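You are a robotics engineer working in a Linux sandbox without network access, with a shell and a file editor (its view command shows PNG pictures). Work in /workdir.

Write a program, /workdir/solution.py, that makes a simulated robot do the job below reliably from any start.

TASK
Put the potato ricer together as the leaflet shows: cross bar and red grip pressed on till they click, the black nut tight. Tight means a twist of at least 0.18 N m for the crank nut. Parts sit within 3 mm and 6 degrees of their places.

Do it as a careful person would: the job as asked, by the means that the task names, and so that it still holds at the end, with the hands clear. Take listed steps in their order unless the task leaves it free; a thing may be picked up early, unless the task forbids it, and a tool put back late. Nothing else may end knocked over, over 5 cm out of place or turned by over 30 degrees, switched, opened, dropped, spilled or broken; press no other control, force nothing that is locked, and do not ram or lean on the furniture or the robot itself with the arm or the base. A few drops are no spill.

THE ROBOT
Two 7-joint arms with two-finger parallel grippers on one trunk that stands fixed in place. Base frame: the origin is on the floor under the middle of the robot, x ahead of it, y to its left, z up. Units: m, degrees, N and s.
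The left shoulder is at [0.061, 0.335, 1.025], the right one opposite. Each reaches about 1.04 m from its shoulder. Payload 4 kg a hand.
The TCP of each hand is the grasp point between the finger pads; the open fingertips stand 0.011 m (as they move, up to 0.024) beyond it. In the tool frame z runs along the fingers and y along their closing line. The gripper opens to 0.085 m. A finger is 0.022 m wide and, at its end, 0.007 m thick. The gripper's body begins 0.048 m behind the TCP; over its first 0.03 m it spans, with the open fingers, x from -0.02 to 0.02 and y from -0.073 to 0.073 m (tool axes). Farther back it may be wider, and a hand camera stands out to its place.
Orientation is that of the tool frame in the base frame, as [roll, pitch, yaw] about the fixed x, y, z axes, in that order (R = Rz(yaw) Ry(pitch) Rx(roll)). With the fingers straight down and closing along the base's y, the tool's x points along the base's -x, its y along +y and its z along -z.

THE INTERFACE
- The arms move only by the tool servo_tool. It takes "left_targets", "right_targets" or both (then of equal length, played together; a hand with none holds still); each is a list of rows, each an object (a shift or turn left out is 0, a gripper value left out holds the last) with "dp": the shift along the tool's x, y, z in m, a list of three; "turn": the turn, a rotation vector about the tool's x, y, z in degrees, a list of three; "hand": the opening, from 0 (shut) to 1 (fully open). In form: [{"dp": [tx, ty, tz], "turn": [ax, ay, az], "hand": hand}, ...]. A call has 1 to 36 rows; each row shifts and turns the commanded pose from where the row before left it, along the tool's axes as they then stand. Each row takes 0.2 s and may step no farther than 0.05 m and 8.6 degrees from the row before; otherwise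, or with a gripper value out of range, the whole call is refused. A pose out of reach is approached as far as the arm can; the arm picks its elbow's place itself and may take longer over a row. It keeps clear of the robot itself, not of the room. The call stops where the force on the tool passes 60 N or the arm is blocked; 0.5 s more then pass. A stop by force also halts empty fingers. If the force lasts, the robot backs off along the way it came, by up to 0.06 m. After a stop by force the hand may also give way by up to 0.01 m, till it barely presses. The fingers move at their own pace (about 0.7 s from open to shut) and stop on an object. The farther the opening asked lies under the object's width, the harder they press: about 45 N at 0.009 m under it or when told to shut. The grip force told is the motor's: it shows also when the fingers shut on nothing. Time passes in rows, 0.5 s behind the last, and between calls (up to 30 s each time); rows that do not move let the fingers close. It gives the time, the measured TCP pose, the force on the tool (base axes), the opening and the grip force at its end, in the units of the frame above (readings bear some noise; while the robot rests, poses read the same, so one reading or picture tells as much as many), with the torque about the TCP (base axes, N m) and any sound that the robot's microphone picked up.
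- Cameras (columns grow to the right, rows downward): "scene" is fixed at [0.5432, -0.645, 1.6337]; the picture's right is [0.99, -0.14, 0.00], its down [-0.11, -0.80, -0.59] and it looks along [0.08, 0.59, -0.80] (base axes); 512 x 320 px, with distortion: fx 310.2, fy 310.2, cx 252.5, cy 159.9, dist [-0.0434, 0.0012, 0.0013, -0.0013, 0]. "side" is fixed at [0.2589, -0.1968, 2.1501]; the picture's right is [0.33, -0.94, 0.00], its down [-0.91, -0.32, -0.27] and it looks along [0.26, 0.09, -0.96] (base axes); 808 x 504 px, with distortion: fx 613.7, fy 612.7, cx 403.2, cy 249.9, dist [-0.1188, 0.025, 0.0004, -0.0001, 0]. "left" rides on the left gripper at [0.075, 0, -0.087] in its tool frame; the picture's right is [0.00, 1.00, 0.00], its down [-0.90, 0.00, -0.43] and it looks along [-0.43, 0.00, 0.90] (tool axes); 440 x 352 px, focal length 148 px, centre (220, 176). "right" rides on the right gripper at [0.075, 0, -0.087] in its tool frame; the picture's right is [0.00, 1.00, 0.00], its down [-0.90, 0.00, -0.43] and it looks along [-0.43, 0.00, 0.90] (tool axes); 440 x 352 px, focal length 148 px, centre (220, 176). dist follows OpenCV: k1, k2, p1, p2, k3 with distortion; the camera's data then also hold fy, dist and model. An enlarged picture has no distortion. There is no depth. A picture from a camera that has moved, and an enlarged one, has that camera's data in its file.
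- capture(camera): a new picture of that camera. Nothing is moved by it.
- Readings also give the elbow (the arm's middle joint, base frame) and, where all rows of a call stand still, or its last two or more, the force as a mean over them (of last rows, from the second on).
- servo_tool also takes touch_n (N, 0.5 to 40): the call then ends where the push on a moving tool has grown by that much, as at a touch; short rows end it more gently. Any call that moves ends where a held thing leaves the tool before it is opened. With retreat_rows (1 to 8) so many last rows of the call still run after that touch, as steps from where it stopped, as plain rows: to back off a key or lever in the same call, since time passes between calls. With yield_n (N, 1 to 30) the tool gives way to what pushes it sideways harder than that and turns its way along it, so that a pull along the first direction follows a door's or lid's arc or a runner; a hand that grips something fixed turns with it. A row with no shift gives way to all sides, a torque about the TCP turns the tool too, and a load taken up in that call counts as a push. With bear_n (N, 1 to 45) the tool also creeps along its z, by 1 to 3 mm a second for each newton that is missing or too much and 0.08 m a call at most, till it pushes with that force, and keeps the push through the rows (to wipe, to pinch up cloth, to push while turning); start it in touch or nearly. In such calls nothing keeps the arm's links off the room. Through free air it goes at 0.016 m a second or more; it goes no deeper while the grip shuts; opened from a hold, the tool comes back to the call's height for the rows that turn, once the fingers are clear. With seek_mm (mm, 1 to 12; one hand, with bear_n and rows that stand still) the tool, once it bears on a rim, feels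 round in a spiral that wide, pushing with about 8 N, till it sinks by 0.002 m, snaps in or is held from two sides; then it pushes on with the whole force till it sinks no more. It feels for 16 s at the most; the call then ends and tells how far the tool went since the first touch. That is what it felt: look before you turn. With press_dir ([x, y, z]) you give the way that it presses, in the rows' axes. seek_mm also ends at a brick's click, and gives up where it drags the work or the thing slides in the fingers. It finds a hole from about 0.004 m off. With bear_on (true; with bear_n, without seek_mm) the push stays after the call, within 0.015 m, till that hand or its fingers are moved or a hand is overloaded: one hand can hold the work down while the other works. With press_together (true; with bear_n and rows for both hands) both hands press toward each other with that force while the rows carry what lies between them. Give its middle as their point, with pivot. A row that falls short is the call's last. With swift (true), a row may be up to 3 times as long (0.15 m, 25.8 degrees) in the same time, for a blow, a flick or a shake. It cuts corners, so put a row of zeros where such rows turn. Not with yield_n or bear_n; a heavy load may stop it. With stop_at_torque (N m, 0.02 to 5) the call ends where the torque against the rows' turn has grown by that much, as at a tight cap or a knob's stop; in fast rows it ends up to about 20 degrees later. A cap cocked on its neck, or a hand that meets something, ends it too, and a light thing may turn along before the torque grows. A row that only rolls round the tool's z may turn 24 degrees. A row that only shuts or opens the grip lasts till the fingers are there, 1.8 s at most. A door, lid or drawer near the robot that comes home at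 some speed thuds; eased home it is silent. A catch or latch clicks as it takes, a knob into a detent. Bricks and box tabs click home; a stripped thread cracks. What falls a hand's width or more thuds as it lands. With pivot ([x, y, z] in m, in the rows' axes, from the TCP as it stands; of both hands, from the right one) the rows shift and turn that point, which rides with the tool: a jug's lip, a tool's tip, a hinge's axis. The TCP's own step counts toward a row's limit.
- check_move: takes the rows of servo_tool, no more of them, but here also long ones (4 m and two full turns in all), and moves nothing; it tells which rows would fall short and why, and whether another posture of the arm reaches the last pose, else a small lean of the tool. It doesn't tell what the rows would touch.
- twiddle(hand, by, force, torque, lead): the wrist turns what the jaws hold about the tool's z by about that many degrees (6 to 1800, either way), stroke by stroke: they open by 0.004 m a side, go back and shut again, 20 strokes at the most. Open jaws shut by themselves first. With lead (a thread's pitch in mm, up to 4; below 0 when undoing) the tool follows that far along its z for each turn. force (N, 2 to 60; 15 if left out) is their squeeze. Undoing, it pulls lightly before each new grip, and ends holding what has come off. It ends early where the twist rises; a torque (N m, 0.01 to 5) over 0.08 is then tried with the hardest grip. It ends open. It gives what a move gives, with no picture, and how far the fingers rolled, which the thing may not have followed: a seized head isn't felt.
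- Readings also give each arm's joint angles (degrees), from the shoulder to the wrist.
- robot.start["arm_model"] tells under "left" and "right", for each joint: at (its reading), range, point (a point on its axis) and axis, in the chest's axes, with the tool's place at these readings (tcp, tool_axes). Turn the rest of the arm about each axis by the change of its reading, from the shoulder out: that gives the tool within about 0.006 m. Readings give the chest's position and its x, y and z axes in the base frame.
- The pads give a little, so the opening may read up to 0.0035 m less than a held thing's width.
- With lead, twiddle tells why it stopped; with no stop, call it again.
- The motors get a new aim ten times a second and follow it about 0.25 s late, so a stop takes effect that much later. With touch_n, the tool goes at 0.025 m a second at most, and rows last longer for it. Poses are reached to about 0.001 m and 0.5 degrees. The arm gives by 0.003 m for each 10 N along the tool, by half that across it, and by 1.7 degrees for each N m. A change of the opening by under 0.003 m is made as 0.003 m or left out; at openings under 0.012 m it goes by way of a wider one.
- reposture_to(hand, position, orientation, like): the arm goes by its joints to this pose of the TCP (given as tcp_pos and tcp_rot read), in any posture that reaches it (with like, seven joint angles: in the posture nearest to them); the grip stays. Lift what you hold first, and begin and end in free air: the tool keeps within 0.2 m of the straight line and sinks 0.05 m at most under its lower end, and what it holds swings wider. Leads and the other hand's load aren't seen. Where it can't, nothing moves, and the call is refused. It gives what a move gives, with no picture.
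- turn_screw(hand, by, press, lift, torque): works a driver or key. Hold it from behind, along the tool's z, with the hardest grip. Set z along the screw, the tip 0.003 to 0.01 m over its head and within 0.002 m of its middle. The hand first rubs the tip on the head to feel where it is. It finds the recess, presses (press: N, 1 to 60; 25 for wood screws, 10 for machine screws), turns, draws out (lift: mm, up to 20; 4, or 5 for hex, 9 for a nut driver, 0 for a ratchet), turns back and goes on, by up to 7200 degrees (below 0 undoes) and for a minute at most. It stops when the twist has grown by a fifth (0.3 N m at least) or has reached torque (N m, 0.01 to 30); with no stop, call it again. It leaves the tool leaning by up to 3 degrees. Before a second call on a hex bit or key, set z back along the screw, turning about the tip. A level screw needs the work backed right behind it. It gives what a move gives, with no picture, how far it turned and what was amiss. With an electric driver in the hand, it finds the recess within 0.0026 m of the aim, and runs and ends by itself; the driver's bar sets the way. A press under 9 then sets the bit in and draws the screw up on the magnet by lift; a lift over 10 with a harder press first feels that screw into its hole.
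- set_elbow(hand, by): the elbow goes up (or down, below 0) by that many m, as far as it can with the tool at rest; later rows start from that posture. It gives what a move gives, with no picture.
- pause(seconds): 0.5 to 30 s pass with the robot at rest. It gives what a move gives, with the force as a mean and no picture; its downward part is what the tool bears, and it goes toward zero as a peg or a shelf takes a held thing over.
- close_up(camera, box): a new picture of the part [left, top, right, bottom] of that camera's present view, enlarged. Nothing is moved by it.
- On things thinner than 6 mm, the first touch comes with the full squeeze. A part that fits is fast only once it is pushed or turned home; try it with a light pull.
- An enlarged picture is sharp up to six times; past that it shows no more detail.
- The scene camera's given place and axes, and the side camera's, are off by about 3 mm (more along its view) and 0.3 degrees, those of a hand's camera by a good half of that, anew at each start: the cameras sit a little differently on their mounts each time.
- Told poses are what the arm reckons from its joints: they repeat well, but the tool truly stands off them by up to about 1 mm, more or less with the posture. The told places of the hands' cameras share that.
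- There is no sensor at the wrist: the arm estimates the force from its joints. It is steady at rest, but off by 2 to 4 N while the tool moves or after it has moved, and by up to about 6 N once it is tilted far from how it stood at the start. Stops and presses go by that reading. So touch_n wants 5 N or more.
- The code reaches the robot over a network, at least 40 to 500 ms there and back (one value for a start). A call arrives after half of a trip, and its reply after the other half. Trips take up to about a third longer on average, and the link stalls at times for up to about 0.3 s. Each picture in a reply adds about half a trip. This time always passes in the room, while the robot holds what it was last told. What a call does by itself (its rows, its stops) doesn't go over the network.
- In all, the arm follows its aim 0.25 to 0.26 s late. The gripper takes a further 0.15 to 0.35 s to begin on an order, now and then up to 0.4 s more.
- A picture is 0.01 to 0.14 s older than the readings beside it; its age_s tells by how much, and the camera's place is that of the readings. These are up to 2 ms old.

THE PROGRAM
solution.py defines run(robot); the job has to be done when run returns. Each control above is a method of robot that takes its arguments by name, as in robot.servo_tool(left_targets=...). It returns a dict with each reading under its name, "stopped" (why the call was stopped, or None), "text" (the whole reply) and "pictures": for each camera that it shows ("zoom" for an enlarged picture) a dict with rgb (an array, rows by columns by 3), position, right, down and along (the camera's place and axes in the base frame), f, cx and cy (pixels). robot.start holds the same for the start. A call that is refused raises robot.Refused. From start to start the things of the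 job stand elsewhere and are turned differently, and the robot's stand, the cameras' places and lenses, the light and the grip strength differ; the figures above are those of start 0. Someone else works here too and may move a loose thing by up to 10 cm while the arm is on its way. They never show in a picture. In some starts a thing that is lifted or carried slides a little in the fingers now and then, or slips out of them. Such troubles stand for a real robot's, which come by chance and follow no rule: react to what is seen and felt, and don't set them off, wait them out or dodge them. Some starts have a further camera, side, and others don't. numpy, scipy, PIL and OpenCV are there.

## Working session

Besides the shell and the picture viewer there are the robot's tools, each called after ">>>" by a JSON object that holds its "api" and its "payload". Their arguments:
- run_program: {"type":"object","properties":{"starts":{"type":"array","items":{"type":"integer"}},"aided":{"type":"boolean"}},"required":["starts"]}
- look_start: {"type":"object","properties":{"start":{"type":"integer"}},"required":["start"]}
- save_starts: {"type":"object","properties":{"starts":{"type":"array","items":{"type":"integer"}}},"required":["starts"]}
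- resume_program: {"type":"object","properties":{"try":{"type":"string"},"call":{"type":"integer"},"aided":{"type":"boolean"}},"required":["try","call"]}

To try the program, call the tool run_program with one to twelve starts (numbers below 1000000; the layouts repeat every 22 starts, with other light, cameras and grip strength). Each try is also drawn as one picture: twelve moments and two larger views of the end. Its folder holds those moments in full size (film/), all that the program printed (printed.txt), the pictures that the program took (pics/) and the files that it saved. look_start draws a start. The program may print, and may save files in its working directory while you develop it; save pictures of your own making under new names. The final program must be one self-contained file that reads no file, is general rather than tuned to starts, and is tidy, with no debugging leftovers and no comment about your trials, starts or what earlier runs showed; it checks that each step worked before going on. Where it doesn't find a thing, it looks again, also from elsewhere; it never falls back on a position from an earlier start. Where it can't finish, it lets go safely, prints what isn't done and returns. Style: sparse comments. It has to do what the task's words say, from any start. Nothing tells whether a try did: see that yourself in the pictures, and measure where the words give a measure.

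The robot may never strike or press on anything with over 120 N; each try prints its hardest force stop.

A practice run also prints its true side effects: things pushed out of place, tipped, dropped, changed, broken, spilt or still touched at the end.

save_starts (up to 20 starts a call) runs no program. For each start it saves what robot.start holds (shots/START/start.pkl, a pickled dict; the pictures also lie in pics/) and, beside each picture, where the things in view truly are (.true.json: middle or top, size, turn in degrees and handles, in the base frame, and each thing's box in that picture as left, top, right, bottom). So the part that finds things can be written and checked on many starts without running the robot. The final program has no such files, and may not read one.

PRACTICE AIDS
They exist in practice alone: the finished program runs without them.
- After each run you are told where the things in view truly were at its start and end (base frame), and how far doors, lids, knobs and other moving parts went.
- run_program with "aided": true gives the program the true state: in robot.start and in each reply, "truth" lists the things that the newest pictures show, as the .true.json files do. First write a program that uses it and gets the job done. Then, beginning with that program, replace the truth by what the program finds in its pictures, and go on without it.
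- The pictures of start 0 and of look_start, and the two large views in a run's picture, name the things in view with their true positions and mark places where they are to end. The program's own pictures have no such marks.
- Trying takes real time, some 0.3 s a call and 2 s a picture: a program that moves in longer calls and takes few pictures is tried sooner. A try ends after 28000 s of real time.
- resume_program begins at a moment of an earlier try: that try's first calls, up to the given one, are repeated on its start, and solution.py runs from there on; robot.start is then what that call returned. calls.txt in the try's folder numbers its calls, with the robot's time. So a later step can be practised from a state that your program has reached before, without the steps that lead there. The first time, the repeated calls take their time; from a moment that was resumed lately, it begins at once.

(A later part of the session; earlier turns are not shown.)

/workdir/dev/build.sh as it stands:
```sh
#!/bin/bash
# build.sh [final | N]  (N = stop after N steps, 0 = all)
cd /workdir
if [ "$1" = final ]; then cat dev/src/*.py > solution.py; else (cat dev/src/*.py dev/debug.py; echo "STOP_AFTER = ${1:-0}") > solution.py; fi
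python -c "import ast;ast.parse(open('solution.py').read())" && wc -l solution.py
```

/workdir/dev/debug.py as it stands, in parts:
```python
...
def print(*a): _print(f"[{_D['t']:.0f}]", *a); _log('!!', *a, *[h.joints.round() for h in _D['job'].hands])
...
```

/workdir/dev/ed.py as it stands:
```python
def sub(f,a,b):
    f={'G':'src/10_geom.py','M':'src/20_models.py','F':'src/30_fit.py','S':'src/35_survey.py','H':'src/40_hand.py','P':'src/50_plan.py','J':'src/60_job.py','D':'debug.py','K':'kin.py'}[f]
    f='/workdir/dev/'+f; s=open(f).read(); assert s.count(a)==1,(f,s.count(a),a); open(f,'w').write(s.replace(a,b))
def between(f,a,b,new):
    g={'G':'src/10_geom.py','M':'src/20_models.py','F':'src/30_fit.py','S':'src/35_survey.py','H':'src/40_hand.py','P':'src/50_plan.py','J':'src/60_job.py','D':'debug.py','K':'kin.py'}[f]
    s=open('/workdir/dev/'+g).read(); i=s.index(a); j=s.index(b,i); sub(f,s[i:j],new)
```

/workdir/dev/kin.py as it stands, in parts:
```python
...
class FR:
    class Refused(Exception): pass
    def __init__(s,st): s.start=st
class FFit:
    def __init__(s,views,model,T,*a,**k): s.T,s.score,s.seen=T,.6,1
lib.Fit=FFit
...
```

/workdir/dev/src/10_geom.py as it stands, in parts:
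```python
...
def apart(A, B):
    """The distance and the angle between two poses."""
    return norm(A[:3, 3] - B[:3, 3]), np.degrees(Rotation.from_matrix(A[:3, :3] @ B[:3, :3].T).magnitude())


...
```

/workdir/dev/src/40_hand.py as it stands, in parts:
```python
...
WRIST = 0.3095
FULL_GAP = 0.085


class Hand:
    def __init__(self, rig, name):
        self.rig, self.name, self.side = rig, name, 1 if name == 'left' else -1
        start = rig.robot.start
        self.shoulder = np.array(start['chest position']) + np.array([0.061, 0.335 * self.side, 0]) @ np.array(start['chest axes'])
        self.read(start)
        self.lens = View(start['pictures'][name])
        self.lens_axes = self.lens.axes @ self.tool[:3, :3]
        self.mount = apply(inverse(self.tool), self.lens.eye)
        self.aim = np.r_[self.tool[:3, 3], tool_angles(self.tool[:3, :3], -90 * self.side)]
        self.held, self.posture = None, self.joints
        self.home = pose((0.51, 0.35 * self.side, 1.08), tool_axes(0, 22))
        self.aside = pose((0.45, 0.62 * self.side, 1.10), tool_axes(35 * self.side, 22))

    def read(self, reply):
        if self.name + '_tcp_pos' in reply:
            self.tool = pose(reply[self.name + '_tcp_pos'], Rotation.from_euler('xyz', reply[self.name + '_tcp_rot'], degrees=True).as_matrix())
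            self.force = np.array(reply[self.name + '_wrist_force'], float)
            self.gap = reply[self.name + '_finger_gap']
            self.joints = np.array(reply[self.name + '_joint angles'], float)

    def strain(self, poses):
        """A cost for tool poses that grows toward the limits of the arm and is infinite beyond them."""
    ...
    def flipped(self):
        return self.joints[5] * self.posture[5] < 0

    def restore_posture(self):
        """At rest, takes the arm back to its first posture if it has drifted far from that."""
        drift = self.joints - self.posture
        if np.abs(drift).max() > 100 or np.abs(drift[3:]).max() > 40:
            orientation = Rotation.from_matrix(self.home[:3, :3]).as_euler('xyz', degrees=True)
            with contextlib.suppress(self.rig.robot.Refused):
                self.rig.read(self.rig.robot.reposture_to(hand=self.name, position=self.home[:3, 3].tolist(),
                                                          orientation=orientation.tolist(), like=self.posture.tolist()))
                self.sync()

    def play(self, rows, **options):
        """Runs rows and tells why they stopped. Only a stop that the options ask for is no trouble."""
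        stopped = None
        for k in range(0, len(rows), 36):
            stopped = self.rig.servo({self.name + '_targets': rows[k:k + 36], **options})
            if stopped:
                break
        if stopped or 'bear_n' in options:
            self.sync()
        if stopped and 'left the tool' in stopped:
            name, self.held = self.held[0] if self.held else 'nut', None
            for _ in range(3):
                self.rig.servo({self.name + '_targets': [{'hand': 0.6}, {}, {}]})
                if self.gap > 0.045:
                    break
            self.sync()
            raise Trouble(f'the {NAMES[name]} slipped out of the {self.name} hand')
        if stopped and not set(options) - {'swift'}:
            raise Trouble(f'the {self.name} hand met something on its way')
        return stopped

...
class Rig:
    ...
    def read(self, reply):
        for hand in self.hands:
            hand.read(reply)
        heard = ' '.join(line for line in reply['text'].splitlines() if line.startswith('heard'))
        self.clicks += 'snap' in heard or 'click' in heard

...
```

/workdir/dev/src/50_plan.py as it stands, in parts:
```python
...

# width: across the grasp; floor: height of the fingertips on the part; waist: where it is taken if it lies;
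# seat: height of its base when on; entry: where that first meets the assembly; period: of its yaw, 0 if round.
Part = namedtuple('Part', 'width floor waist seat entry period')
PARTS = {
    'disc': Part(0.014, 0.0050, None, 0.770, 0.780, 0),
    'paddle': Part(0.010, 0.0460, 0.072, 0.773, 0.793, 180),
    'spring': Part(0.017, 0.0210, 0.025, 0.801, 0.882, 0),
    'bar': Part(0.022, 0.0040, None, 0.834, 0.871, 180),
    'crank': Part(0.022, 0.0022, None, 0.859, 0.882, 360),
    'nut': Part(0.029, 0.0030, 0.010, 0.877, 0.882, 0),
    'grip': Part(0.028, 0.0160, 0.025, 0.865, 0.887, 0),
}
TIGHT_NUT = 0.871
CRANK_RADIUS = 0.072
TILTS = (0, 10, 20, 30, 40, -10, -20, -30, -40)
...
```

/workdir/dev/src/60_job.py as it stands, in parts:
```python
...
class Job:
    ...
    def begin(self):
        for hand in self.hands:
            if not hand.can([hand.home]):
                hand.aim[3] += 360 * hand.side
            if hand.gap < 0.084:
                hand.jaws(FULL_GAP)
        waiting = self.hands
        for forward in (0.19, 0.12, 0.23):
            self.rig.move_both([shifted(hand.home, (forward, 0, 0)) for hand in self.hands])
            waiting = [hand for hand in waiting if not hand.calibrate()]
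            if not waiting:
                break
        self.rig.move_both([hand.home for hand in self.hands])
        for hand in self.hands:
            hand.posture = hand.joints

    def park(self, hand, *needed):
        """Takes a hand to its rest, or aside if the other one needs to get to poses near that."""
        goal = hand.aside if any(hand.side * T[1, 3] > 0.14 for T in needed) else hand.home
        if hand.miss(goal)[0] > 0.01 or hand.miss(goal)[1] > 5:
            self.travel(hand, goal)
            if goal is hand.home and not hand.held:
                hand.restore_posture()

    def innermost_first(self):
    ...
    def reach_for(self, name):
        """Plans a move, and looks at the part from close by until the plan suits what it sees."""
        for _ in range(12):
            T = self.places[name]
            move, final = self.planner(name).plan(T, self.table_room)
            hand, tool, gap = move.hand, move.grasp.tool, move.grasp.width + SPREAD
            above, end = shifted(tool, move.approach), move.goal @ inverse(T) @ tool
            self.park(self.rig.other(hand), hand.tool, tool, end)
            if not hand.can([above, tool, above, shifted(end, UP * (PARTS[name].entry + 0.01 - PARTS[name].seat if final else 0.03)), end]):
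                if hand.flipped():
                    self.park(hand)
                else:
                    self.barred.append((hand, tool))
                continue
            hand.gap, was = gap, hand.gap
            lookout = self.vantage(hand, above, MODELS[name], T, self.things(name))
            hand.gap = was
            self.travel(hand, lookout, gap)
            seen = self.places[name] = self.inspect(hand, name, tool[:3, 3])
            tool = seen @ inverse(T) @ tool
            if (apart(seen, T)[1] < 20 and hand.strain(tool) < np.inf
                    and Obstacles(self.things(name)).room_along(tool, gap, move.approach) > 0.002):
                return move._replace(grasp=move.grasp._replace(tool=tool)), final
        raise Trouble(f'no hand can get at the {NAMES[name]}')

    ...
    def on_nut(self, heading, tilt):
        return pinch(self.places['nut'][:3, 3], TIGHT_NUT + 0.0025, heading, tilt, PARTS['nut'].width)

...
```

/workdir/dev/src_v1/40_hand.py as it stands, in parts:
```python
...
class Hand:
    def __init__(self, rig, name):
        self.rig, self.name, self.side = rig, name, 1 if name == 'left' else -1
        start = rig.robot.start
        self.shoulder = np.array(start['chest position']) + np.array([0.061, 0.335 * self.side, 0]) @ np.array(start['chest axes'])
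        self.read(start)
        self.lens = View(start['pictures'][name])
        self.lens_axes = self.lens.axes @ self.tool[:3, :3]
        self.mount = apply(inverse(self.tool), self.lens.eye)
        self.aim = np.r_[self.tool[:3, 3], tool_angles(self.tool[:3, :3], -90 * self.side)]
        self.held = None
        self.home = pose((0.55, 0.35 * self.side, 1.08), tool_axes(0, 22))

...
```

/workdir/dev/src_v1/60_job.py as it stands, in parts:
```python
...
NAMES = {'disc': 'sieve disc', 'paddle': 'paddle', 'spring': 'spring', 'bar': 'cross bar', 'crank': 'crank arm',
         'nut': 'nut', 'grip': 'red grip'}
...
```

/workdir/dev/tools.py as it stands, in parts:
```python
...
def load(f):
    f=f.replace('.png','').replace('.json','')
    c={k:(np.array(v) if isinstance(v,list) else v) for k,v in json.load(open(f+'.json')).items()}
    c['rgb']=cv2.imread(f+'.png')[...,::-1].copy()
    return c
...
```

```bash
cd /workdir/dev; cat > e_tmp.py <<'EOF'
from ed import *
between('P','# width: across the grasp','TIGHT_NUT','''# width: across the grasp; floor: height of the fingertips on the part; waist: where it is taken if it lies;
# seat: height of its base when on; entry: where that first meets the assembly; slack: if it stops no higher
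# than this over its seat, it isn't caught; period: of its yaw, 0 if round.
Part = namedtuple('Part', 'width floor waist seat entry slack period')
PARTS = {
    'disc': Part(0.014, 0.0050, None, 0.770, 0.780, 0.0028, 0),
    'paddle': Part(0.010, 0.0460, 0.072, 0.773, 0.793, 0.0045, 180),
    'spring': Part(0.017, 0.0210, 0.025, 0.801, 0.882, 0.0060, 0),
    'bar': Part(0.022, 0.0040, None, 0.834, 0.871, 0.0050, 180),
    'crank': Part(0.022, 0.0022, None, 0.859, 0.882, 0.0040, 360),
    'nut': Part(0.029, 0.0030, 0.010, 0.877, 0.882, 0.0028, 0),
    'grip': Part(0.028, 0.0160, 0.025, 0.865, 0.887, 0.0060, 0),
}
''')
s=open('src/60_job.py').read(); assert s.count('0.0028')==4; open('src/60_job.py','w').write(s.replace('0.0028','part.slack'))
sub('H','''            name, self.held = self.held[0] if self.held else 'nut', None
''','''            what, self.held = 'the ' + NAMES[self.held[0]] if self.held else 'something', None
''')
sub('H',"f'the {NAMES[name]} slipped out of the {self.name} hand'","f'{what} slipped out of the {self.name} hand'")
EOF
python e_tmp.py; cd ..; grep -h -E "feel True" runs/02[3-7]_*/log.txt | grep " h " | awk '{print $NF}' | sort -n | tr '\n' ' '; dev/build.sh 0
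```

```text
-126.1 -125.7 -125.2 -125.1 -125.0 -124.8 -124.6 -124.3 -124.3 -124.2 -123.9 -123.9 -123.5 -123.4 -114.0 -113.7 -113.7 -113.6 -113.4 -113.3 -113.2 -94.5 -94.2 -94.1 -93.8 -1.4 -1.2 -1.2 -1.1 -1.1 -1.1 -0.9 -0.9 -0.9 -0.7 -0.5 -0.5 -0.5 -0.5 -0.4 -0.4 -0.4 -0.3 -0.3 -0.2 -0.2 -0.2 -0.1 -0.1 -0.0 -0.0 -0.0 -0.0 -0.0 0.0 0.0 0.0 0.0 0.1 0.1 0.1 0.2 0.2 0.2 0.2 0.3 0.3 0.3 0.3 0.3 0.4 0.7 0.7 0.7 1.0 1.2 2.0 3.1 3.9 3.9 4.0 4.1 4.3 4.4 4.5 4.8 5.5 9.0 19.4 20.1 56.3 56.5 57.1 79.4 80.3 80.4 1905 solution.py
```

>>> {"api": "run_program", "payload": {"starts": [21,23,25,27], "aided": true}}

```text
start 21: the program ran to its end; ended at 621 s after 431 calls; force stops 0; side effects: none; picture: runs/028_start21/film.png
truly, at the start (base frame, m): ricer bowl middle [0.641, -0.081, 0.792], turned -97.0 degrees; sieve disc middle [0.558, -0.352, 0.751], turned 165.0 degrees; pressing paddle middle [0.748, -0.352, 0.794], turned 12.0 degrees; coil spring middle [0.565, -0.482, 0.76], turned -76.0 degrees; crank arm middle [0.601, 0.14, 0.754], turned 90.0 degrees; cross bar middle [0.718, 0.319, 0.752], turned -92.0 degrees; crank nut middle [0.733, -0.48, 0.749], turned -14.0 degrees; crank grip middle [0.727, 0.115, 0.753], turned -76.0 degrees
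truly, at the end (base frame, m): ricer bowl middle [0.638, -0.083, 0.792], turned -97.0 degrees; sieve disc middle [0.641, -0.132, 0.781], turned -171.0 degrees; pressing paddle middle [0.641, -0.133, 0.827], turned 77.0 degrees; coil spring middle [0.641, -0.134, 0.822], turned 64.0 degrees; crank arm middle [0.637, -0.167, 0.872], turned -96.0 degrees; cross bar middle [0.64, -0.133, 0.845], turned 81.0 degrees; crank nut middle [0.64, -0.133, 0.88], turned -17.0 degrees; crank grip middle [0.633, -0.203, 0.884], turned 117.0 degrees
[615] The potato ricer is put together.
[620] clicks 2 twist 0.41 cpu 45

start 23: the program ran to its end; ended at 583 s after 413 calls; force stops 0; side effects: none; picture: runs/028_start23/film.png
truly, at the start (base frame, m): ricer bowl middle [0.647, 0.119, 0.792], turned -95.0 degrees; sieve disc middle [0.606, -0.132, 0.751], turned -82.0 degrees; pressing paddle middle [0.715, -0.304, 0.794], turned -151.0 degrees; coil spring middle [0.519, -0.306, 0.76], turned -29.0 degrees; crank arm middle [0.685, 0.495, 0.754], turned 4.0 degrees; cross bar middle [0.554, 0.299, 0.752], turned -84.0 degrees; crank nut middle [0.754, -0.18, 0.749], turned 11.0 degrees; crank grip middle [0.87, 0.322, 0.753], turned -24.0 degrees
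truly, at the end (base frame, m): ricer bowl middle [0.648, 0.119, 0.792], turned -95.0 degrees; sieve disc middle [0.651, 0.07, 0.781], turned -67.0 degrees; pressing paddle middle [0.651, 0.069, 0.828], turned 75.0 degrees; coil spring middle [0.652, 0.069, 0.822], turned -94.0 degrees; crank arm middle [0.647, 0.034, 0.872], turned -97.0 degrees; cross bar middle [0.652, 0.069, 0.845], turned -95.0 degrees; crank nut middle [0.651, 0.068, 0.88], turned 150.0 degrees; crank grip middle [0.643, -0.002, 0.883], turned 12.0 degrees
[577] The potato ricer is put together.
[583] clicks 2 twist 0.49 cpu 42

start 25: the program ran to its end; ended at 693 s after 458 calls; force stops 0; side effects: none; picture: runs/028_start25/film.png
truly, at the start (base frame, m): ricer bowl middle [0.676, -0.048, 0.792], turned 86.0 degrees; sieve disc middle [0.541, -0.304, 0.751], turned -117.0 degrees; pressing paddle middle [0.739, -0.304, 0.794], turned -6.0 degrees; coil spring middle [0.536, -0.424, 0.76], turned -21.0 degrees; crank arm middle [0.727, 0.246, 0.754], turned 108.0 degrees; cross bar middle [0.631, 0.277, 0.752], turned 79.0 degrees; crank nut middle [0.673, -0.443, 0.749], turned -1.0 degrees; crank grip middle [0.831, 0.119, 0.753], turned -7.0 degrees
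truly, at the end (base frame, m): ricer bowl middle [0.67, -0.046, 0.792], turned 87.0 degrees; sieve disc middle [0.665, 0.005, 0.781], turned -80.0 degrees; pressing paddle middle [0.664, 0.005, 0.827], turned -101.0 degrees; coil spring middle [0.665, 0.005, 0.822], turned -61.0 degrees; crank arm middle [0.666, 0.04, 0.872], turned 87.0 degrees; cross bar middle [0.664, 0.005, 0.845], turned -95.0 degrees; crank nut middle [0.664, 0.006, 0.88], turned 156.0 degrees; crank grip middle [0.668, 0.076, 0.884], turned -139.0 degrees
[172] Trying again: the cross bar slipped out of the left hand.
[198] Trying again: the cross bar slipped out of the left hand.
[686] The potato ricer is put together.
[693] clicks 2 twist 0.45 cpu 54

start 27: the program ran to its end; ended at 519 s after 387 calls; force stops 0; side effects: none; picture: runs/028_start27/film.png
truly, at the start (base frame, m): ricer bowl middle [0.656, -0.003, 0.792], turned -87.0 degrees; sieve disc middle [0.561, -0.284, 0.751], turned -91.0 degrees; pressing paddle middle [0.723, -0.273, 0.794], turned 85.0 degrees; coil spring middle [0.671, -0.411, 0.76], turned -143.0 degrees; crank arm middle [0.74, 0.333, 0.754], turned -139.0 degrees; cross bar middle [0.62, 0.207, 0.752], turned -14.0 degrees; crank nut middle [0.81, -0.111, 0.749], turned 107.0 degrees; crank grip middle [0.572, 0.315, 0.753], turned -87.0 degrees
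truly, at the end (base frame, m): ricer bowl middle [0.655, -0.004, 0.792], turned -87.0 degrees; sieve disc middle [0.665, -0.052, 0.781], turned -62.0 degrees; pressing paddle middle [0.665, -0.053, 0.828], turned -94.0 degrees; coil spring middle [0.665, -0.053, 0.822], turned 7.0 degrees; crank arm middle [0.667, -0.088, 0.872], turned -87.0 degrees; cross bar middle [0.666, -0.053, 0.845], turned -89.0 degrees; crank nut middle [0.665, -0.054, 0.88], turned 55.0 degrees; crank grip middle [0.669, -0.124, 0.883], turned -102.0 degrees
[515] The potato ricer is put together.
[519] clicks 2 twist 0.39 cpu 41
```

```bash
cd /workdir/dev; sed -i 's/>\.12$/>.4/' an.py; python an.py 028
```

```text
== 028_start21
[101|62] seek h4.7
[163|111] * repostured right [108. -30.  80. 102.  42.  66. -35.] [121.  -5. 123. 102.   4.  54.   2.] 0.0005477225575051058, 0.10000000000000782
[223|161] cannot right [ 0.6386 -0.1326  0.8867] [-40.  10.   0.]
[315|234] cannot right [ 0.6409 -0.1325  0.8983] [-111.    7.   -0.]
[315|234] cannot right [ 0.6408 -0.1324  0.8983] [-99.   7.  -0.]
[326|238] * right hand out of reach, approached as far as the arm can: row 15 row 15: joint 1 at its end 1 is at the shoulder; short by 0.001 m and 4.
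[517|333] * repostured right [115. -45.  68. 102.  58.  82. -50.] [122.  -5. 124. 101.   4.  54.   1.] 0.0008485281374238814, 0.15008012921046598
[547|354] cannot right [ 0.5691 -0.1255  0.9047] [15. -0.  0.]
[547|354] cannot right [ 0.5691 -0.1255  0.9047] [15. -0.  0.]
[547|354] cannot right [ 0.5691 -0.1255  0.9047] [15. -0.  0.]
[547|354] cannot right [ 0.5691 -0.1255  0.9047] [15. -0.  0.]
[620|410] * repostured right [107. -31.  80. 102.  43.  66. -36.] [122.  -5. 124. 102.   4.  54.   2.] 0.0014491376746188684, 0.14997226531875885
   nut:  2312 [0.15 0.18 0.24 0.27 0.33]   2372 [0.32 0.27 0.41] 
== 028_start23
   nut:  2339 [0.44]   2359 [0.49] 
== 028_start25
[140|89] seek h-1.1
[170|113] * stopped in row 1 left hand: the held thing left the tool; the commanded pose is now the measured one
[172|114] !! Trying again: the cross bar slipped out of the left hand. 
[196|130] * heard: thud | stopped in row 18 left hand: the held thing left the tool; the commanded pose is now the measured one
[198|131] !! Trying again: the cross bar slipped out of the left hand. 
[245|158] seek h4.4
[586|366] inspect grip 0.13 seen 0.69 err [-24.8   1.2   1. ] yaw -107.4 tilt 83.0/85 z [0.734, 0.772]
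   nut:  2365 [0.47]   2385 [0.45] 
== 028_start27
   nut:  2280 [0.2  0.24 0.29 0.36]   2320 [0.28 0.39] 
```

```bash
cd /workdir; sed -e 's/(//g; s/)//g' runs/028_start25/log.txt | awk -F'[][|]' '($2>=150 && $2<=260) || ($2>=560 && $2<=625)' | cut -c1-220; python - <<'EOF'
import pickle
s=pickle.load(open('/workdir/shots/21/start.pkl','rb'))
print(s['right_joint angles'], s['left_joint angles'])
for h in ('left','right'): print([j['range'] for j in s['arm_model'][h]['joints']] if 'joints' in s['arm_model'][h] else s['arm_model'][h])
for k in range(24):
    s=pickle.load(open(f'/workdir/shots/{k}/start.pkl','rb')); print(k,[round(x) for x in s['left_joint angles']],[round(x) for x in s['right_joint angles']])
EOF
```

```text
[152|102] truth {'arm': [0.727, 0.246, 0.754], 108.0, 0, 'bar': [0.631, 0.277, 0.752], 79.0, 0, 'nut': [0.673, -0.443, 0.749], -1.0, 0, 'grip': [0.831, 0.119, 0.753], -7.0, 85}
[152|102] survey 4 {'bowl': [0.671, -0.001], 86, 0, 'bar': [0.63, 0.276], 80, 0, 'crank': [0.741, 0.212], 110, 0, 'grip': [0.848, 0.117], -1, 83, 'nut': [0.674, -0.444], 0, 0}
[152|103]   ident left bar [0.59, 0.59] 0.59 seen 1.00 err [-0.8 -0.7  0. ] yaw 0.5 tilt 0.0/0 z [0.74, 0.764]
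[152|103] plan bar left cost 2.4 FINAL [0.63  0.274 0.77 ] [80. 20.  0.] -> [ 0.671 -0.001  0.834] [-94.  20.  -0.] slide [0. 0.]
[160|105]   ident left bar [0.65, 0.65] 0.65 seen 1.00 err [-0.5 -0.7  0. ] yaw 0.6 tilt 0.0/0 z [0.74, 0.764]
[160|106]   inspect bar 0.67 seen 0.58 err [-0.1 -1.   0. ] yaw 0.5 tilt 0.0/0 z [0.74, 0.764]
[167|111]   held bar 0.59 gain 0.04 gap 0.0221 d [-0.3  0.4  1.4] rot -0.1 | nominal err [-0.8 -0.9  0. ] yaw 0.5 tilt 0.0/0 z [0.74, 0.764]
[170|113]    * stopped in row 1 left hand: the held thing left the tool; the commanded pose is now the measured one
[172|114] !! Trying again: the cross bar slipped out of the left hand. [ 39.  58.  45.  79. -21.  55. -78.] [-16.   5. -14. 100.  -0.  54.   3.]
[175|119] truth {'arm': [0.727, 0.246, 0.754], 108.0, 0, 'bar': [0.635, 0.277, 0.752], 79.0, 0, 'nut': [0.673, -0.443, 0.749], -1.0, 0, 'grip': [0.831, 0.119, 0.753], -7.0, 85}
[175|119] survey 4 {'bowl': [0.671, -0.001], 86, 0, 'bar': [0.634, 0.278], 79, 0, 'crank': [0.738, 0.213], 108, 0, 'grip': [0.848, 0.118], 0, 83, 'nut': [0.673, -0.444], 0, 0}
[175|120]   ident left bar [0.58, 0.58] 0.58 seen 1.00 err [-1.  -0.2  0. ] yaw 0.3 tilt 0.0/0 z [0.74, 0.764]
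[175|120] plan bar left cost 2.4 FINAL [0.634 0.275 0.77 ] [79. 20.  0.] -> [ 0.671 -0.001  0.834] [-94.  20.   0.] slide [0. 0.]
[183|122]   ident left bar [0.65, 0.65] 0.65 seen 1.00 err [-0.6 -0.2  0. ] yaw 0.3 tilt 0.0/0 z [0.74, 0.764]
[183|123]   inspect bar 0.67 seen 0.58 err [-0.3 -0.6  0. ] yaw 0.4 tilt 0.0/0 z [0.74, 0.764]
[190|128]   held bar 0.61 gain 0.02 gap 0.0221 d [-0.5  0.4  0.8] rot -0.5 | nominal err [-0.2 -0.6  0. ] yaw 0.4 tilt 0.0/0 z [0.74, 0.764]
[196|130]    * heard: thud | stopped in row 18 left hand: the held thing left the tool; the commanded pose is now the measured one
[198|131] !! Trying again: the cross bar slipped out of the left hand. [ 26.  32.  14.  87. -11.  41.   8.] [-16.   5. -14. 100.  -0.  54.   3.]
[201|136] truth {'arm': [0.727, 0.246, 0.754], 108.0, 0, 'bar': [0.639, 0.162, 0.752], -12.0, 0, 'nut': [0.673, -0.443, 0.749], -1.0, 0, 'grip': [0.831, 0.119, 0.753], -7.0, 85}
[201|136] survey 4 {'bowl': [0.671, -0.001], 86, 0, 'bar': [0.64, 0.161], 168, 0, 'crank': [0.74, 0.212], 110, 0, 'grip': [0.848, 0.118], 0, 83, 'nut': [0.673, -0.443], 0, 0}
[201|137]   ident left bar [0.57, 0.57] 0.57 seen 1.00 err [-0.4 -0.6  0. ] yaw 179.6 tilt 0.0/0 z [0.74, 0.764]
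[201|137] plan bar left cost 1.3 FINAL [0.637 0.162 0.77 ] [-12.  20.   0.] -> [ 0.671 -0.001  0.834] [-94.  20.   0.] slide [0. 0.]
[209|139]   ident left bar [0.61, 0.61] 0.61 seen 1.00 err [-0.8 -0.3  0. ] yaw 179.5 tilt 0.0/0 z [0.74, 0.764]
[209|140]   inspect bar 0.58 seen 0.58 err [-0.5 -0.4  0. ] yaw 179.6 tilt 0.0/0 z [0.74, 0.764]
[218|147]   held bar 0.60 gain 0.05 gap 0.0221 d [-0.5  0.1  1.5] rot -0.7 | nominal err [-0.6  0.  -0. ] yaw 179.6 tilt 0.0/0 z [0.74, 0.764]
[225|150]   bowl moved 5.1 score 0.51 err [0.6 1.7] yaw -0.3 tilt 0.0/0 z [0.74, 0.844]
[225|151]   sight paddle 0.22 seen 1.00 d [-0.3  0.8] err [0.1 0.5 0.5] yaw -15.3 tilt 0.0/0 z [0.773, 0.882]
[225|152]   held bar 0.49 gain 0.02 gap 0.0221 d [-1.1 -0.   1.9] rot -0.7 | nominal err [-0.6  0.2  1.5] yaw 179.9 tilt 0.3/1 z [0.881, 0.907]
[230|156]    aligned [0.37 0.12 0.9 ] 0.55deg
[233|157]    feel True f [0.  2.1 1.2] h 5.1
[245|158]    * the left tool went since the first touch: [-0.0079, 0.0025, -0.0007]
[245|158]    bear 10 {'seek_mm': 3} f [2.2 3.6 6.7] h 4.4
[245|160]   held bar 0.51 gain 0.11 gap 0.0221 d [-1.2  0.2  3.9] rot -0.7 | nominal err [-0.2  1.   4.5] yaw -179.7 tilt 0.9/0 z [0.834, 0.858]
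[247|161]    bear 18 {} f [-2.1  7.  17.7] h 1.8
[256|169]    aligned [-0.04 -0.43 -0.45] 0.32deg
[258|170]    feel True f [ 0.2 -0.7  1.2] [ 0.6658 -0.0002  0.8839]
[260|171]    bear 22 {} f [-4.   3.8 21.9] [ 0.6662 -0.0002  0.8834]
[563|349]    swing w2365 81 t0 twist 0.44 [-6.2  2.1 -0.3] tq 0.41 f [ 4.3 -1.6 -1.1] nut-crank 70 crank -130 nz 0.87
[564|350]   stroke wound 2385 [0.45] post after [-1.2 -0.4 -1.2] nut-crank 69 crank -123 nz 0.871
[575|356]   bowl moved 0.8 score 0.47 err [0.4 0.1] yaw 0.1 tilt 0.0/0 z [0.74, 0.844]
[575|357]   crank 0.50 0.50 ends [0.5, 0.2, 0.18, 0.12] err [-0.3  1.6  0. ] yaw 1.2 tilt 0.0/0 z [0.859, 0.887]
[575|357]   nut left 0.33 err [-0.7  0.5 -0. ] yaw 104.4 tilt 0.0/0 z [0.871, 0.889] crank -121.8 err [-0.3  1.6  0. ] yaw 1.2 tilt 0.0/0 z [0.859, 0.887]
[578|362] truth {'arm': [0.646, -0.024, 0.873], -123.0, 0, 'grip': [0.831, 0.119, 0.753], -7.0, 85}
[578|362] survey 4 {'bowl': [0.664, 0.004], 87, 0, 'grip': [0.848, 0.118], 0, 83}
[578|363]   ident left grip [0.48, 0.48, 0.44, 0.4] 0.48 seen 1.00 err [-0.9  0.6  1. ] yaw 0.6 tilt 83.0/85 z [0.738, 0.769]
[578|363] plan grip left cost 14.0 stage [0.823 0.12  0.769] [-6. 20.  0.] -> [0.639 0.32  0.752] [ 0. 20.  0.] slide [0. 0.]
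[586|365]   ident left grip [0.53, 0.35, 0.29, 0.05] 0.53 seen 0.26 err [-23.8   2.1   1. ] yaw -112.4 tilt 83.0/83 z [0.734, 0.773]
[586|366]   inspect grip 0.13 seen 0.69 err [-24.8   1.2   1. ] yaw -107.4 tilt 83.0/85 z [0.734, 0.772]
[586|366] plan grip left cost 14.4 stage [0.887 0.108 0.768] [-6. 40.  0.] -> [0.601 0.32  0.752] [-0. 40.  0.] slide [0. 0.]
[591|368]   ident left grip [0.39, 0.28, 0.25, 0.13] 0.39 seen 1.00 err [-0.8 -0.5  1. ] yaw 73.8 tilt 83.0/85 z [0.734, 0.772]
[591|369]   inspect grip 0.36 seen 1.00 err [-0.7 -0.6  1. ] yaw 74.8 tilt 83.0/85 z [0.734, 0.772]
[591|369] plan grip left cost 7.7 stage [0.9   0.107 0.768] [-4. 40.  0.] -> [0.56 0.14 0.74] [ 45. -43.   0.] slide [0. 0.]
[594|371]   ident left grip [0.41, 0.41, 0.26, 0.26] 0.41 seen 1.00 err [-0.5 -0.4  1. ] yaw 73.8 tilt 83.0/85 z [0.734, 0.772]
[594|372]   inspect grip 0.38 seen 1.00 err [-0.6 -0.4  1. ] yaw 73.9 tilt 83.0/85 z [0.734, 0.772]
[601|377]   held grip 0.55 gain 0.08 gap 0.0271 d [-0.4  0.3  0.8] rot 2.3 | nominal err [-0.6  0.3  1. ] yaw 73.9 tilt 83.0/85 z [0.734, 0.772]
[608|380]   held grip 0.56 gain 0.01 gap 0.0271 d [-0.2  0.3  0.7] rot 1.8 | nominal err [1.1 0.7 0.7] yaw 16.2 tilt 0.2/2 z [0.758, 0.798]
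[611|382]    feel True f [-0.3  1.   1. ] h -124.1
[613|384] plan grip left cost 0.1 FINAL [0.559 0.14  0.781] [-15.  10.   0.] -> [ 0.626 -0.054  0.865] [-30.  10.   0.] slide [0. 0.]
[617|386]   ident left grip [0.65, 0.65, 0.26, 0.21] 0.65 seen 1.00 err [-0.9  0.   0.3] yaw 16.0 tilt 0.0/0 z [0.74, 0.779]
[617|387]   inspect grip 0.64 seen 1.00 err [-1.   0.1  0.3] yaw 16.0 tilt 0.0/0 z [0.74, 0.779]
[117.8, -36.6, 75.1, 88.1, 35.8, 100.3, 141.1] [18.5, 22.9, -21.4, 75.5, 8.2, 82.9, 140.7]
{'at': [18.47, 22.89, -21.39, 75.55, 8.19, 82.92, 140.7], 'range': [[-175.0, 175.0], [-126.0, 126.0], [-175.0, 175.0], [2.0, 145.0], [-175.0, 175.0], [-117.0, 117.0], [-175.0, 175.0]], 'point': [[0.06, 0.33, -0.1284], [0.0617, 0.3351, 0.0], [0.1413, 0.3152, 0.1938], [0.215, 0.2843, 0.3885], [0.3712, 0.1483, 0.3643], [0.4524, 0.0816, 0.3515], [0.4526, 0.0811, 0.184]], 'axis': [[0.0, 0.0, -1.0], [0.3168, 0.9485, 0.0], [0.3689, -0.1232, 0.9213], [0.6137, 0.7767, -0.1418], [0.7681, -0.6289, -0.1207], [0.6335, 0.7737, -0.0004], [0.0018, -0.0019, -1.0]], 'slides': [False, False, False, False, False, False, False], 'tcp': [0.4529, 0.0808, 0.042], 'tool_axes': [[-1.0, 0.0002, -0.0018], [0.0002, 1.0, -0.0019], [0.0018, -0.0019, -1.0]]}
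{'at': [117.84, -36.56, 75.09, 88.13, 35.78, 100.32, 141.14], 'range': [[-175.0, 175.0], [-126.0, 126.0], [-175.0, 175.0], [2.0, 145.0], [-175.0, 175.0], [-117.0, 117.0], [-175.0, 175.0]], 'point': [[0.06, -0.33, -0.1284], [0.0648, -0.3275, 0.0], [0.1289, -0.4353, 0.169], [0.1837, -0.5425, 0.3417], [0.3397, -0.4104, 0.3827], [0.4208, -0.3449, 0.4017], [0.4207, -0.3447, 0.2342]], 'axis': [[0.0, 0.0, 1.0], [-0.8843, -0.467, 0.0], [-0.2781, 0.5267, -0.8033], [-0.59, 0.5663, 0.5756], [-0.7666, -0.6165, -0.1793], [-0.6267, 0.7792, 0.0004], [0.0001, -0.0005, 1.0]], 'slides': [False, False, False, False, False, False, False], 'tcp': [0.4207, -0.3447, 0.0922], 'tool_axes': [[-1.0, 0.001, 0.0001], [0.001, 1.0, 0.0005], [-0.0001, 0.0005, -1.0]]}
0 [6, 18, -31, 74, 9, 90, 144] [-39, 25, -85, 86, 25, 92, 135]
1 [3, 15, -28, 83, 7, 84, 149] [-10, 18, -48, 82, 14, 86, 142]
2 [34, 17, -12, 85, 3, 78, 134] [-47, 22, -88, 87, 22, 92, 140]
3 [7, 18, -28, 76, 8, 89, 145] [-22, 13, -51, 88, 10, 84, 150]
4 [-22, 32, -61, 81, 28, 83, 141] [-39, 28, -88, 89, 28, 90, 131]
5 [7, 18, -29, 72, 8, 92, 146] [-1, 17, -37, 75, 10, 92, 146]
6 [-18, 26, -49, 83, 20, 79, 149] [-20, 20, -58, 87, 17, 82, 141]
7 [-8, 18, -24, 83, 7, 81, 163] [-9, 14, -42, 75, 10, 94, 148]
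8 [9, 16, -24, 78, 6, 87, 148] [-53, 32, -93, 82, 32, 98, 145]
9 [-24, 21, -65, 86, 19, 85, 139] [-10, 19, -48, 84, 14, 83, 142]
10 [-32, 23, -79, 82, 23, 93, 136] [2, 17, -34, 77, 9, 90, 146]
11 [6, 15, -26, 77, 6, 89, 149] [-51, 23, -92, 88, 23, 92, 140]
12 [18, 21, -20, 72, 7, 89, 143] [-16, 26, -46, 81, 19, 81, 150]
13 [-11, 12, -38, 87, 7, 84, 152] [-30, 31, -67, 86, 29, 82, 142]
14 [-11, 12, -40, 78, 8, 93, 152] [2, 17, -34, 72, 9, 94, 146]
15 [2, 23, -41, 80, 15, 82, 137] [-26, 20, -67, 80, 18, 92, 141]
16 [-1, 18, -37, 86, 11, 80, 144] [-5, 18, -43, 81, 12, 86, 143]
17 [-34, 24, -65, 78, 22, 90, 151] [-20, 18, -56, 89, 15, 81, 143]
18 [5, 8, -16, 87, 2, 86, 160] [-12, 13, -41, 89, 9, 81, 150]
19 [-7, 18, -24, 83, 7, 81, 163] [-28, 16, -64, 80, 14, 92, 146]
20 [-11, 17, -46, 88, 13, 80, 144] [-28, 17, -63, 89, 15, 84, 144]
21 [18, 23, -21, 76, 8, 83, 141] [118, -37, 75, 88, 36, 100, 141]
22 [8, 14, -22, 80, 5, 86, 150] [-41, 33, -80, 86, 32, 87, 141]
23 [-10, 18, -47, 86, 13, 82, 143] [-10, 18, -46, 87, 13, 80, 144]
```

```bash
cd /workdir/dev; cat > e_tmp.py <<'EOF'
from ed import *
sub('H','''FULL_GAP = 0.085
''','''FULL_GAP = 0.085
POSTURE = [0, 5, 0, 100, 0, 54, 0]
''')
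sub('H','self.held, self.posture = None, self.joints','self.held = None')
sub('H','self.joints[5] * self.posture[5] < 0','self.joints[5] < 0')
sub('H','''        """At rest, takes the arm back to its first posture if it has drifted far from that."""
        drift = self.joints - self.posture
        if np.abs(drift).max() > 100 or np.abs(drift[3:]).max() > 40:''','''        """At rest, takes the arm to the posture that is farthest from its limits if it has drifted far from that."""
        drift = np.abs(self.joints - POSTURE)
        if self.joints[1] < 0 or drift.max() > 100 or drift[3:].max() > 40:''')
sub('H','like=self.posture.tolist()','like=POSTURE')
sub('J','            hand.posture = hand.joints\n','            hand.restore_posture()\n')
sub('J','''            if (apart(seen, T)[1] < 20 and hand.strain(tool) < np.inf
''','''            distance, angle = apart(seen, T)
            if (distance < 0.015 and angle < 20 and hand.strain(tool) < np.inf
''')
sub('K','''    def __init__(s,st): s.start=st
''','''    def __init__(s,st): s.start=st
Hand.restore_posture=lambda s:None
''')
EOF
python e_tmp.py; python kin.py 21; cd ..; dev/build.sh 0
```

```text
21 |di r-0:0 |pa r10:0 |sp r-0:0 |ba l30:4 |cr r10:1 |nu r10:0 [r0 210] |gr l40:8 r-0:0 || room 11 press L0.698 t315 cpu4
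1907 solution.py
```

>>> {"api": "run_program", "payload": {"starts": [43,26,42,38], "aided": true}}

```text
start 43: the program ran to its end; ended at 597 s after 434 calls; force stops 0; side effects: none; picture: runs/029_start43/film.png
truly, at the start (base frame, m): ricer bowl middle [0.641, -0.081, 0.792], turned -97.0 degrees; sieve disc middle [0.558, -0.352, 0.751], turned 165.0 degrees; pressing paddle middle [0.748, -0.352, 0.794], turned 12.0 degrees; coil spring middle [0.565, -0.482, 0.76], turned -76.0 degrees; crank arm middle [0.601, 0.14, 0.754], turned 90.0 degrees; cross bar middle [0.718, 0.319, 0.752], turned -92.0 degrees; crank nut middle [0.733, -0.48, 0.749], turned -14.0 degrees; crank grip middle [0.727, 0.115, 0.753], turned -76.0 degrees
truly, at the end (base frame, m): ricer bowl middle [0.641, -0.082, 0.792], turned -97.0 degrees; sieve disc middle [0.643, -0.132, 0.781], turned -179.0 degrees; pressing paddle middle [0.643, -0.133, 0.827], turned -104.0 degrees; coil spring middle [0.643, -0.133, 0.822], turned -120.0 degrees; crank arm middle [0.639, -0.167, 0.872], turned -97.0 degrees; cross bar middle [0.644, -0.133, 0.845], turned -98.0 degrees; crank nut middle [0.643, -0.134, 0.88], turned 155.0 degrees; crank grip middle [0.635, -0.203, 0.883], turned 111.0 degrees
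[148] Trying again: the cross bar slipped out of the left hand.
[593] The potato ricer is put together.
[596] clicks 2 twist 0.48 cpu 47

start 26: the program ran to its end; ended at 739 s after 444 calls; force stops 0; side effects: none; picture: runs/029_start26/film.png
truly, at the start (base frame, m): ricer bowl middle [0.661, 0.05, 0.792], turned -90.0 degrees; sieve disc middle [0.609, -0.247, 0.751], turned -95.0 degrees; pressing paddle middle [0.778, -0.377, 0.794], turned -75.0 degrees; coil spring middle [0.626, -0.343, 0.76], turned 74.0 degrees; crank arm middle [0.748, 0.346, 0.754], turned -145.0 degrees; cross bar middle [0.52, 0.219, 0.752], turned 82.0 degrees; crank nut middle [0.717, -0.162, 0.749], turned 158.0 degrees; crank grip middle [0.83, -0.005, 0.753], turned -102.0 degrees
truly, at the end (base frame, m): ricer bowl middle [0.661, 0.05, 0.792], turned -90.0 degrees; sieve disc middle [0.669, 0.001, 0.781], turned -80.0 degrees; pressing paddle middle [0.669, 0.0, 0.828], turned 82.0 degrees; coil spring middle [0.669, 0.0, 0.822], turned -146.0 degrees; crank arm middle [0.669, -0.035, 0.872], turned -91.0 degrees; cross bar middle [0.67, 0.0, 0.845], turned 90.0 degrees; crank nut middle [0.669, -0.001, 0.88], turned 149.0 degrees; crank grip middle [0.669, -0.071, 0.883], turned -104.0 degrees
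[278] Trying again: the nut is not where it was.
[734] The potato ricer is put together.
[739] clicks 2 twist 0.38 cpu 52

start 42: the program ran to its end; ended at 804 s after 467 calls; force stops 0; side effects: none; picture: runs/029_start42/film.png
truly, at the start (base frame, m): ricer bowl middle [0.653, 0.041, 0.792], turned -84.0 degrees; sieve disc middle [0.548, -0.207, 0.751], turned 107.0 degrees; pressing paddle middle [0.725, -0.308, 0.794], turned -161.0 degrees; coil spring middle [0.5, 0.021, 0.76], turned -180.0 degrees; crank arm middle [0.744, 0.406, 0.754], turned -177.0 degrees; cross bar middle [0.814, 0.269, 0.752], turned -92.0 degrees; crank nut middle [0.618, -0.362, 0.749], turned 151.0 degrees; crank grip middle [0.733, 0.294, 0.753], turned 179.0 degrees
truly, at the end (base frame, m): ricer bowl middle [0.649, 0.039, 0.792], turned -84.0 degrees; sieve disc middle [0.662, -0.008, 0.781], turned 127.0 degrees; pressing paddle middle [0.662, -0.009, 0.828], turned -91.0 degrees; coil spring middle [0.662, -0.009, 0.822], turned -94.0 degrees; crank arm middle [0.666, -0.044, 0.872], turned -83.0 degrees; cross bar middle [0.662, -0.009, 0.845], turned -85.0 degrees; crank nut middle [0.662, -0.01, 0.88], turned 118.0 degrees; crank grip middle [0.67, -0.079, 0.883], turned -106.0 degrees
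[798] The potato ricer is put together.
[804] clicks 2 twist 0.37 cpu 46

start 38: the program ran to its end; ended at 649 s after 496 calls; force stops 0; side effects: none; picture: runs/029_start38/film.png
truly, at the start (base frame, m): ricer bowl middle [0.625, -0.005, 0.792], turned -95.0 degrees; sieve disc middle [0.602, -0.375, 0.751], turned 1.0 degrees; pressing paddle middle [0.772, -0.337, 0.794], turned -46.0 degrees; coil spring middle [0.581, -0.195, 0.76], turned 61.0 degrees; crank arm middle [0.72, 0.395, 0.754], turned 71.0 degrees; cross bar middle [0.624, 0.098, 0.752], turned -80.0 degrees; crank nut middle [0.776, -0.012, 0.749], turned -127.0 degrees; crank grip middle [0.721, 0.216, 0.753], turned 18.0 degrees
truly, at the end (base frame, m): ricer bowl middle [0.624, -0.006, 0.792], turned -95.0 degrees; sieve disc middle [0.628, -0.056, 0.781], turned 32.0 degrees; pressing paddle middle [0.629, -0.057, 0.828], turned -103.0 degrees; coil spring middle [0.629, -0.057, 0.822], turned -19.0 degrees; crank arm middle [0.626, -0.091, 0.872], turned -95.0 degrees; cross bar middle [0.628, -0.057, 0.845], turned 84.0 degrees; crank nut middle [0.629, -0.058, 0.88], turned 45.0 degrees; crank grip middle [0.623, -0.127, 0.883], turned -137.0 degrees
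[26] Trying again: the sieve disc slipped out of the right hand.
[242] Trying again: the crank arm slipped out of the left hand.
[261] Trying again: the crank arm slipped out of the left hand.
[643] The potato ricer is put together.
[649] clicks 2 twist 0.76 cpu 61
```

```bash
cd /workdir/dev; python an.py 029
```

```text
== 029_start26
[278|185] ident right nut [0.05] NO
[278|185] fail inspect [0.05]
[278|185] !! Trying again: the nut is not where it was. 
[579|342] plan grip right cost 26.2 stage [ 0.824 -0.022  0.762] [78. 65. -0.] -> [ 0.606 -0.326  0.752] [-45.  65.  -0.] slide [0. 0.]
[705|406] * repostured right [ -64.   37. -101.   99. -129.  -73.  137.] [ -4.   4.  -1. 100.  -2.  53.   5.] 0.0006324555320338168, 0.282842640675568
   nut:  2309 [0.17 0.19 0.24 0.27 0.31 0.34]   2329 [0.38] 
== 029_start38
[24|20] * stopped in row 1 right hand: the held thing left the tool; the commanded pose is now the measured one
[26|21] !! Trying again: the sieve disc slipped out of the right hand. 
[241|199] * stopped in row 1 left hand: the held thing left the tool; the commanded pose is now the measured one
[242|200] !! Trying again: the crank arm slipped out of the left hand. 
[259|216] * stopped in row 1 left hand: the held thing left the tool; the commanded pose is now the measured one
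[261|217] !! Trying again: the crank arm slipped out of the left hand. 
[299|245] seek h-0.0
[339|278] seek h-1.5
   nut:  2400 [0.2  0.38]   2420 [0.76] 
== 029_start42
[67|30] seek h-1.0
[127|66] seek h-0.1
[259|146] seek h-1.2
[345|195] seek h-0.8
   nut:  2356 [0.11 0.14 0.19 0.22 0.28 0.29 0.3  0.36]   2376 [0.37] 
== 029_start43
[146|110] * stopped in row 1 left hand: the held thing left the tool; the commanded pose is now the measured one
[148|111] !! Trying again: the cross bar slipped out of the left hand. 
   nut:  2340 [0.05 0.11 0.17 0.22 0.27 0.38]   2380 [0.28 0.48] 
```

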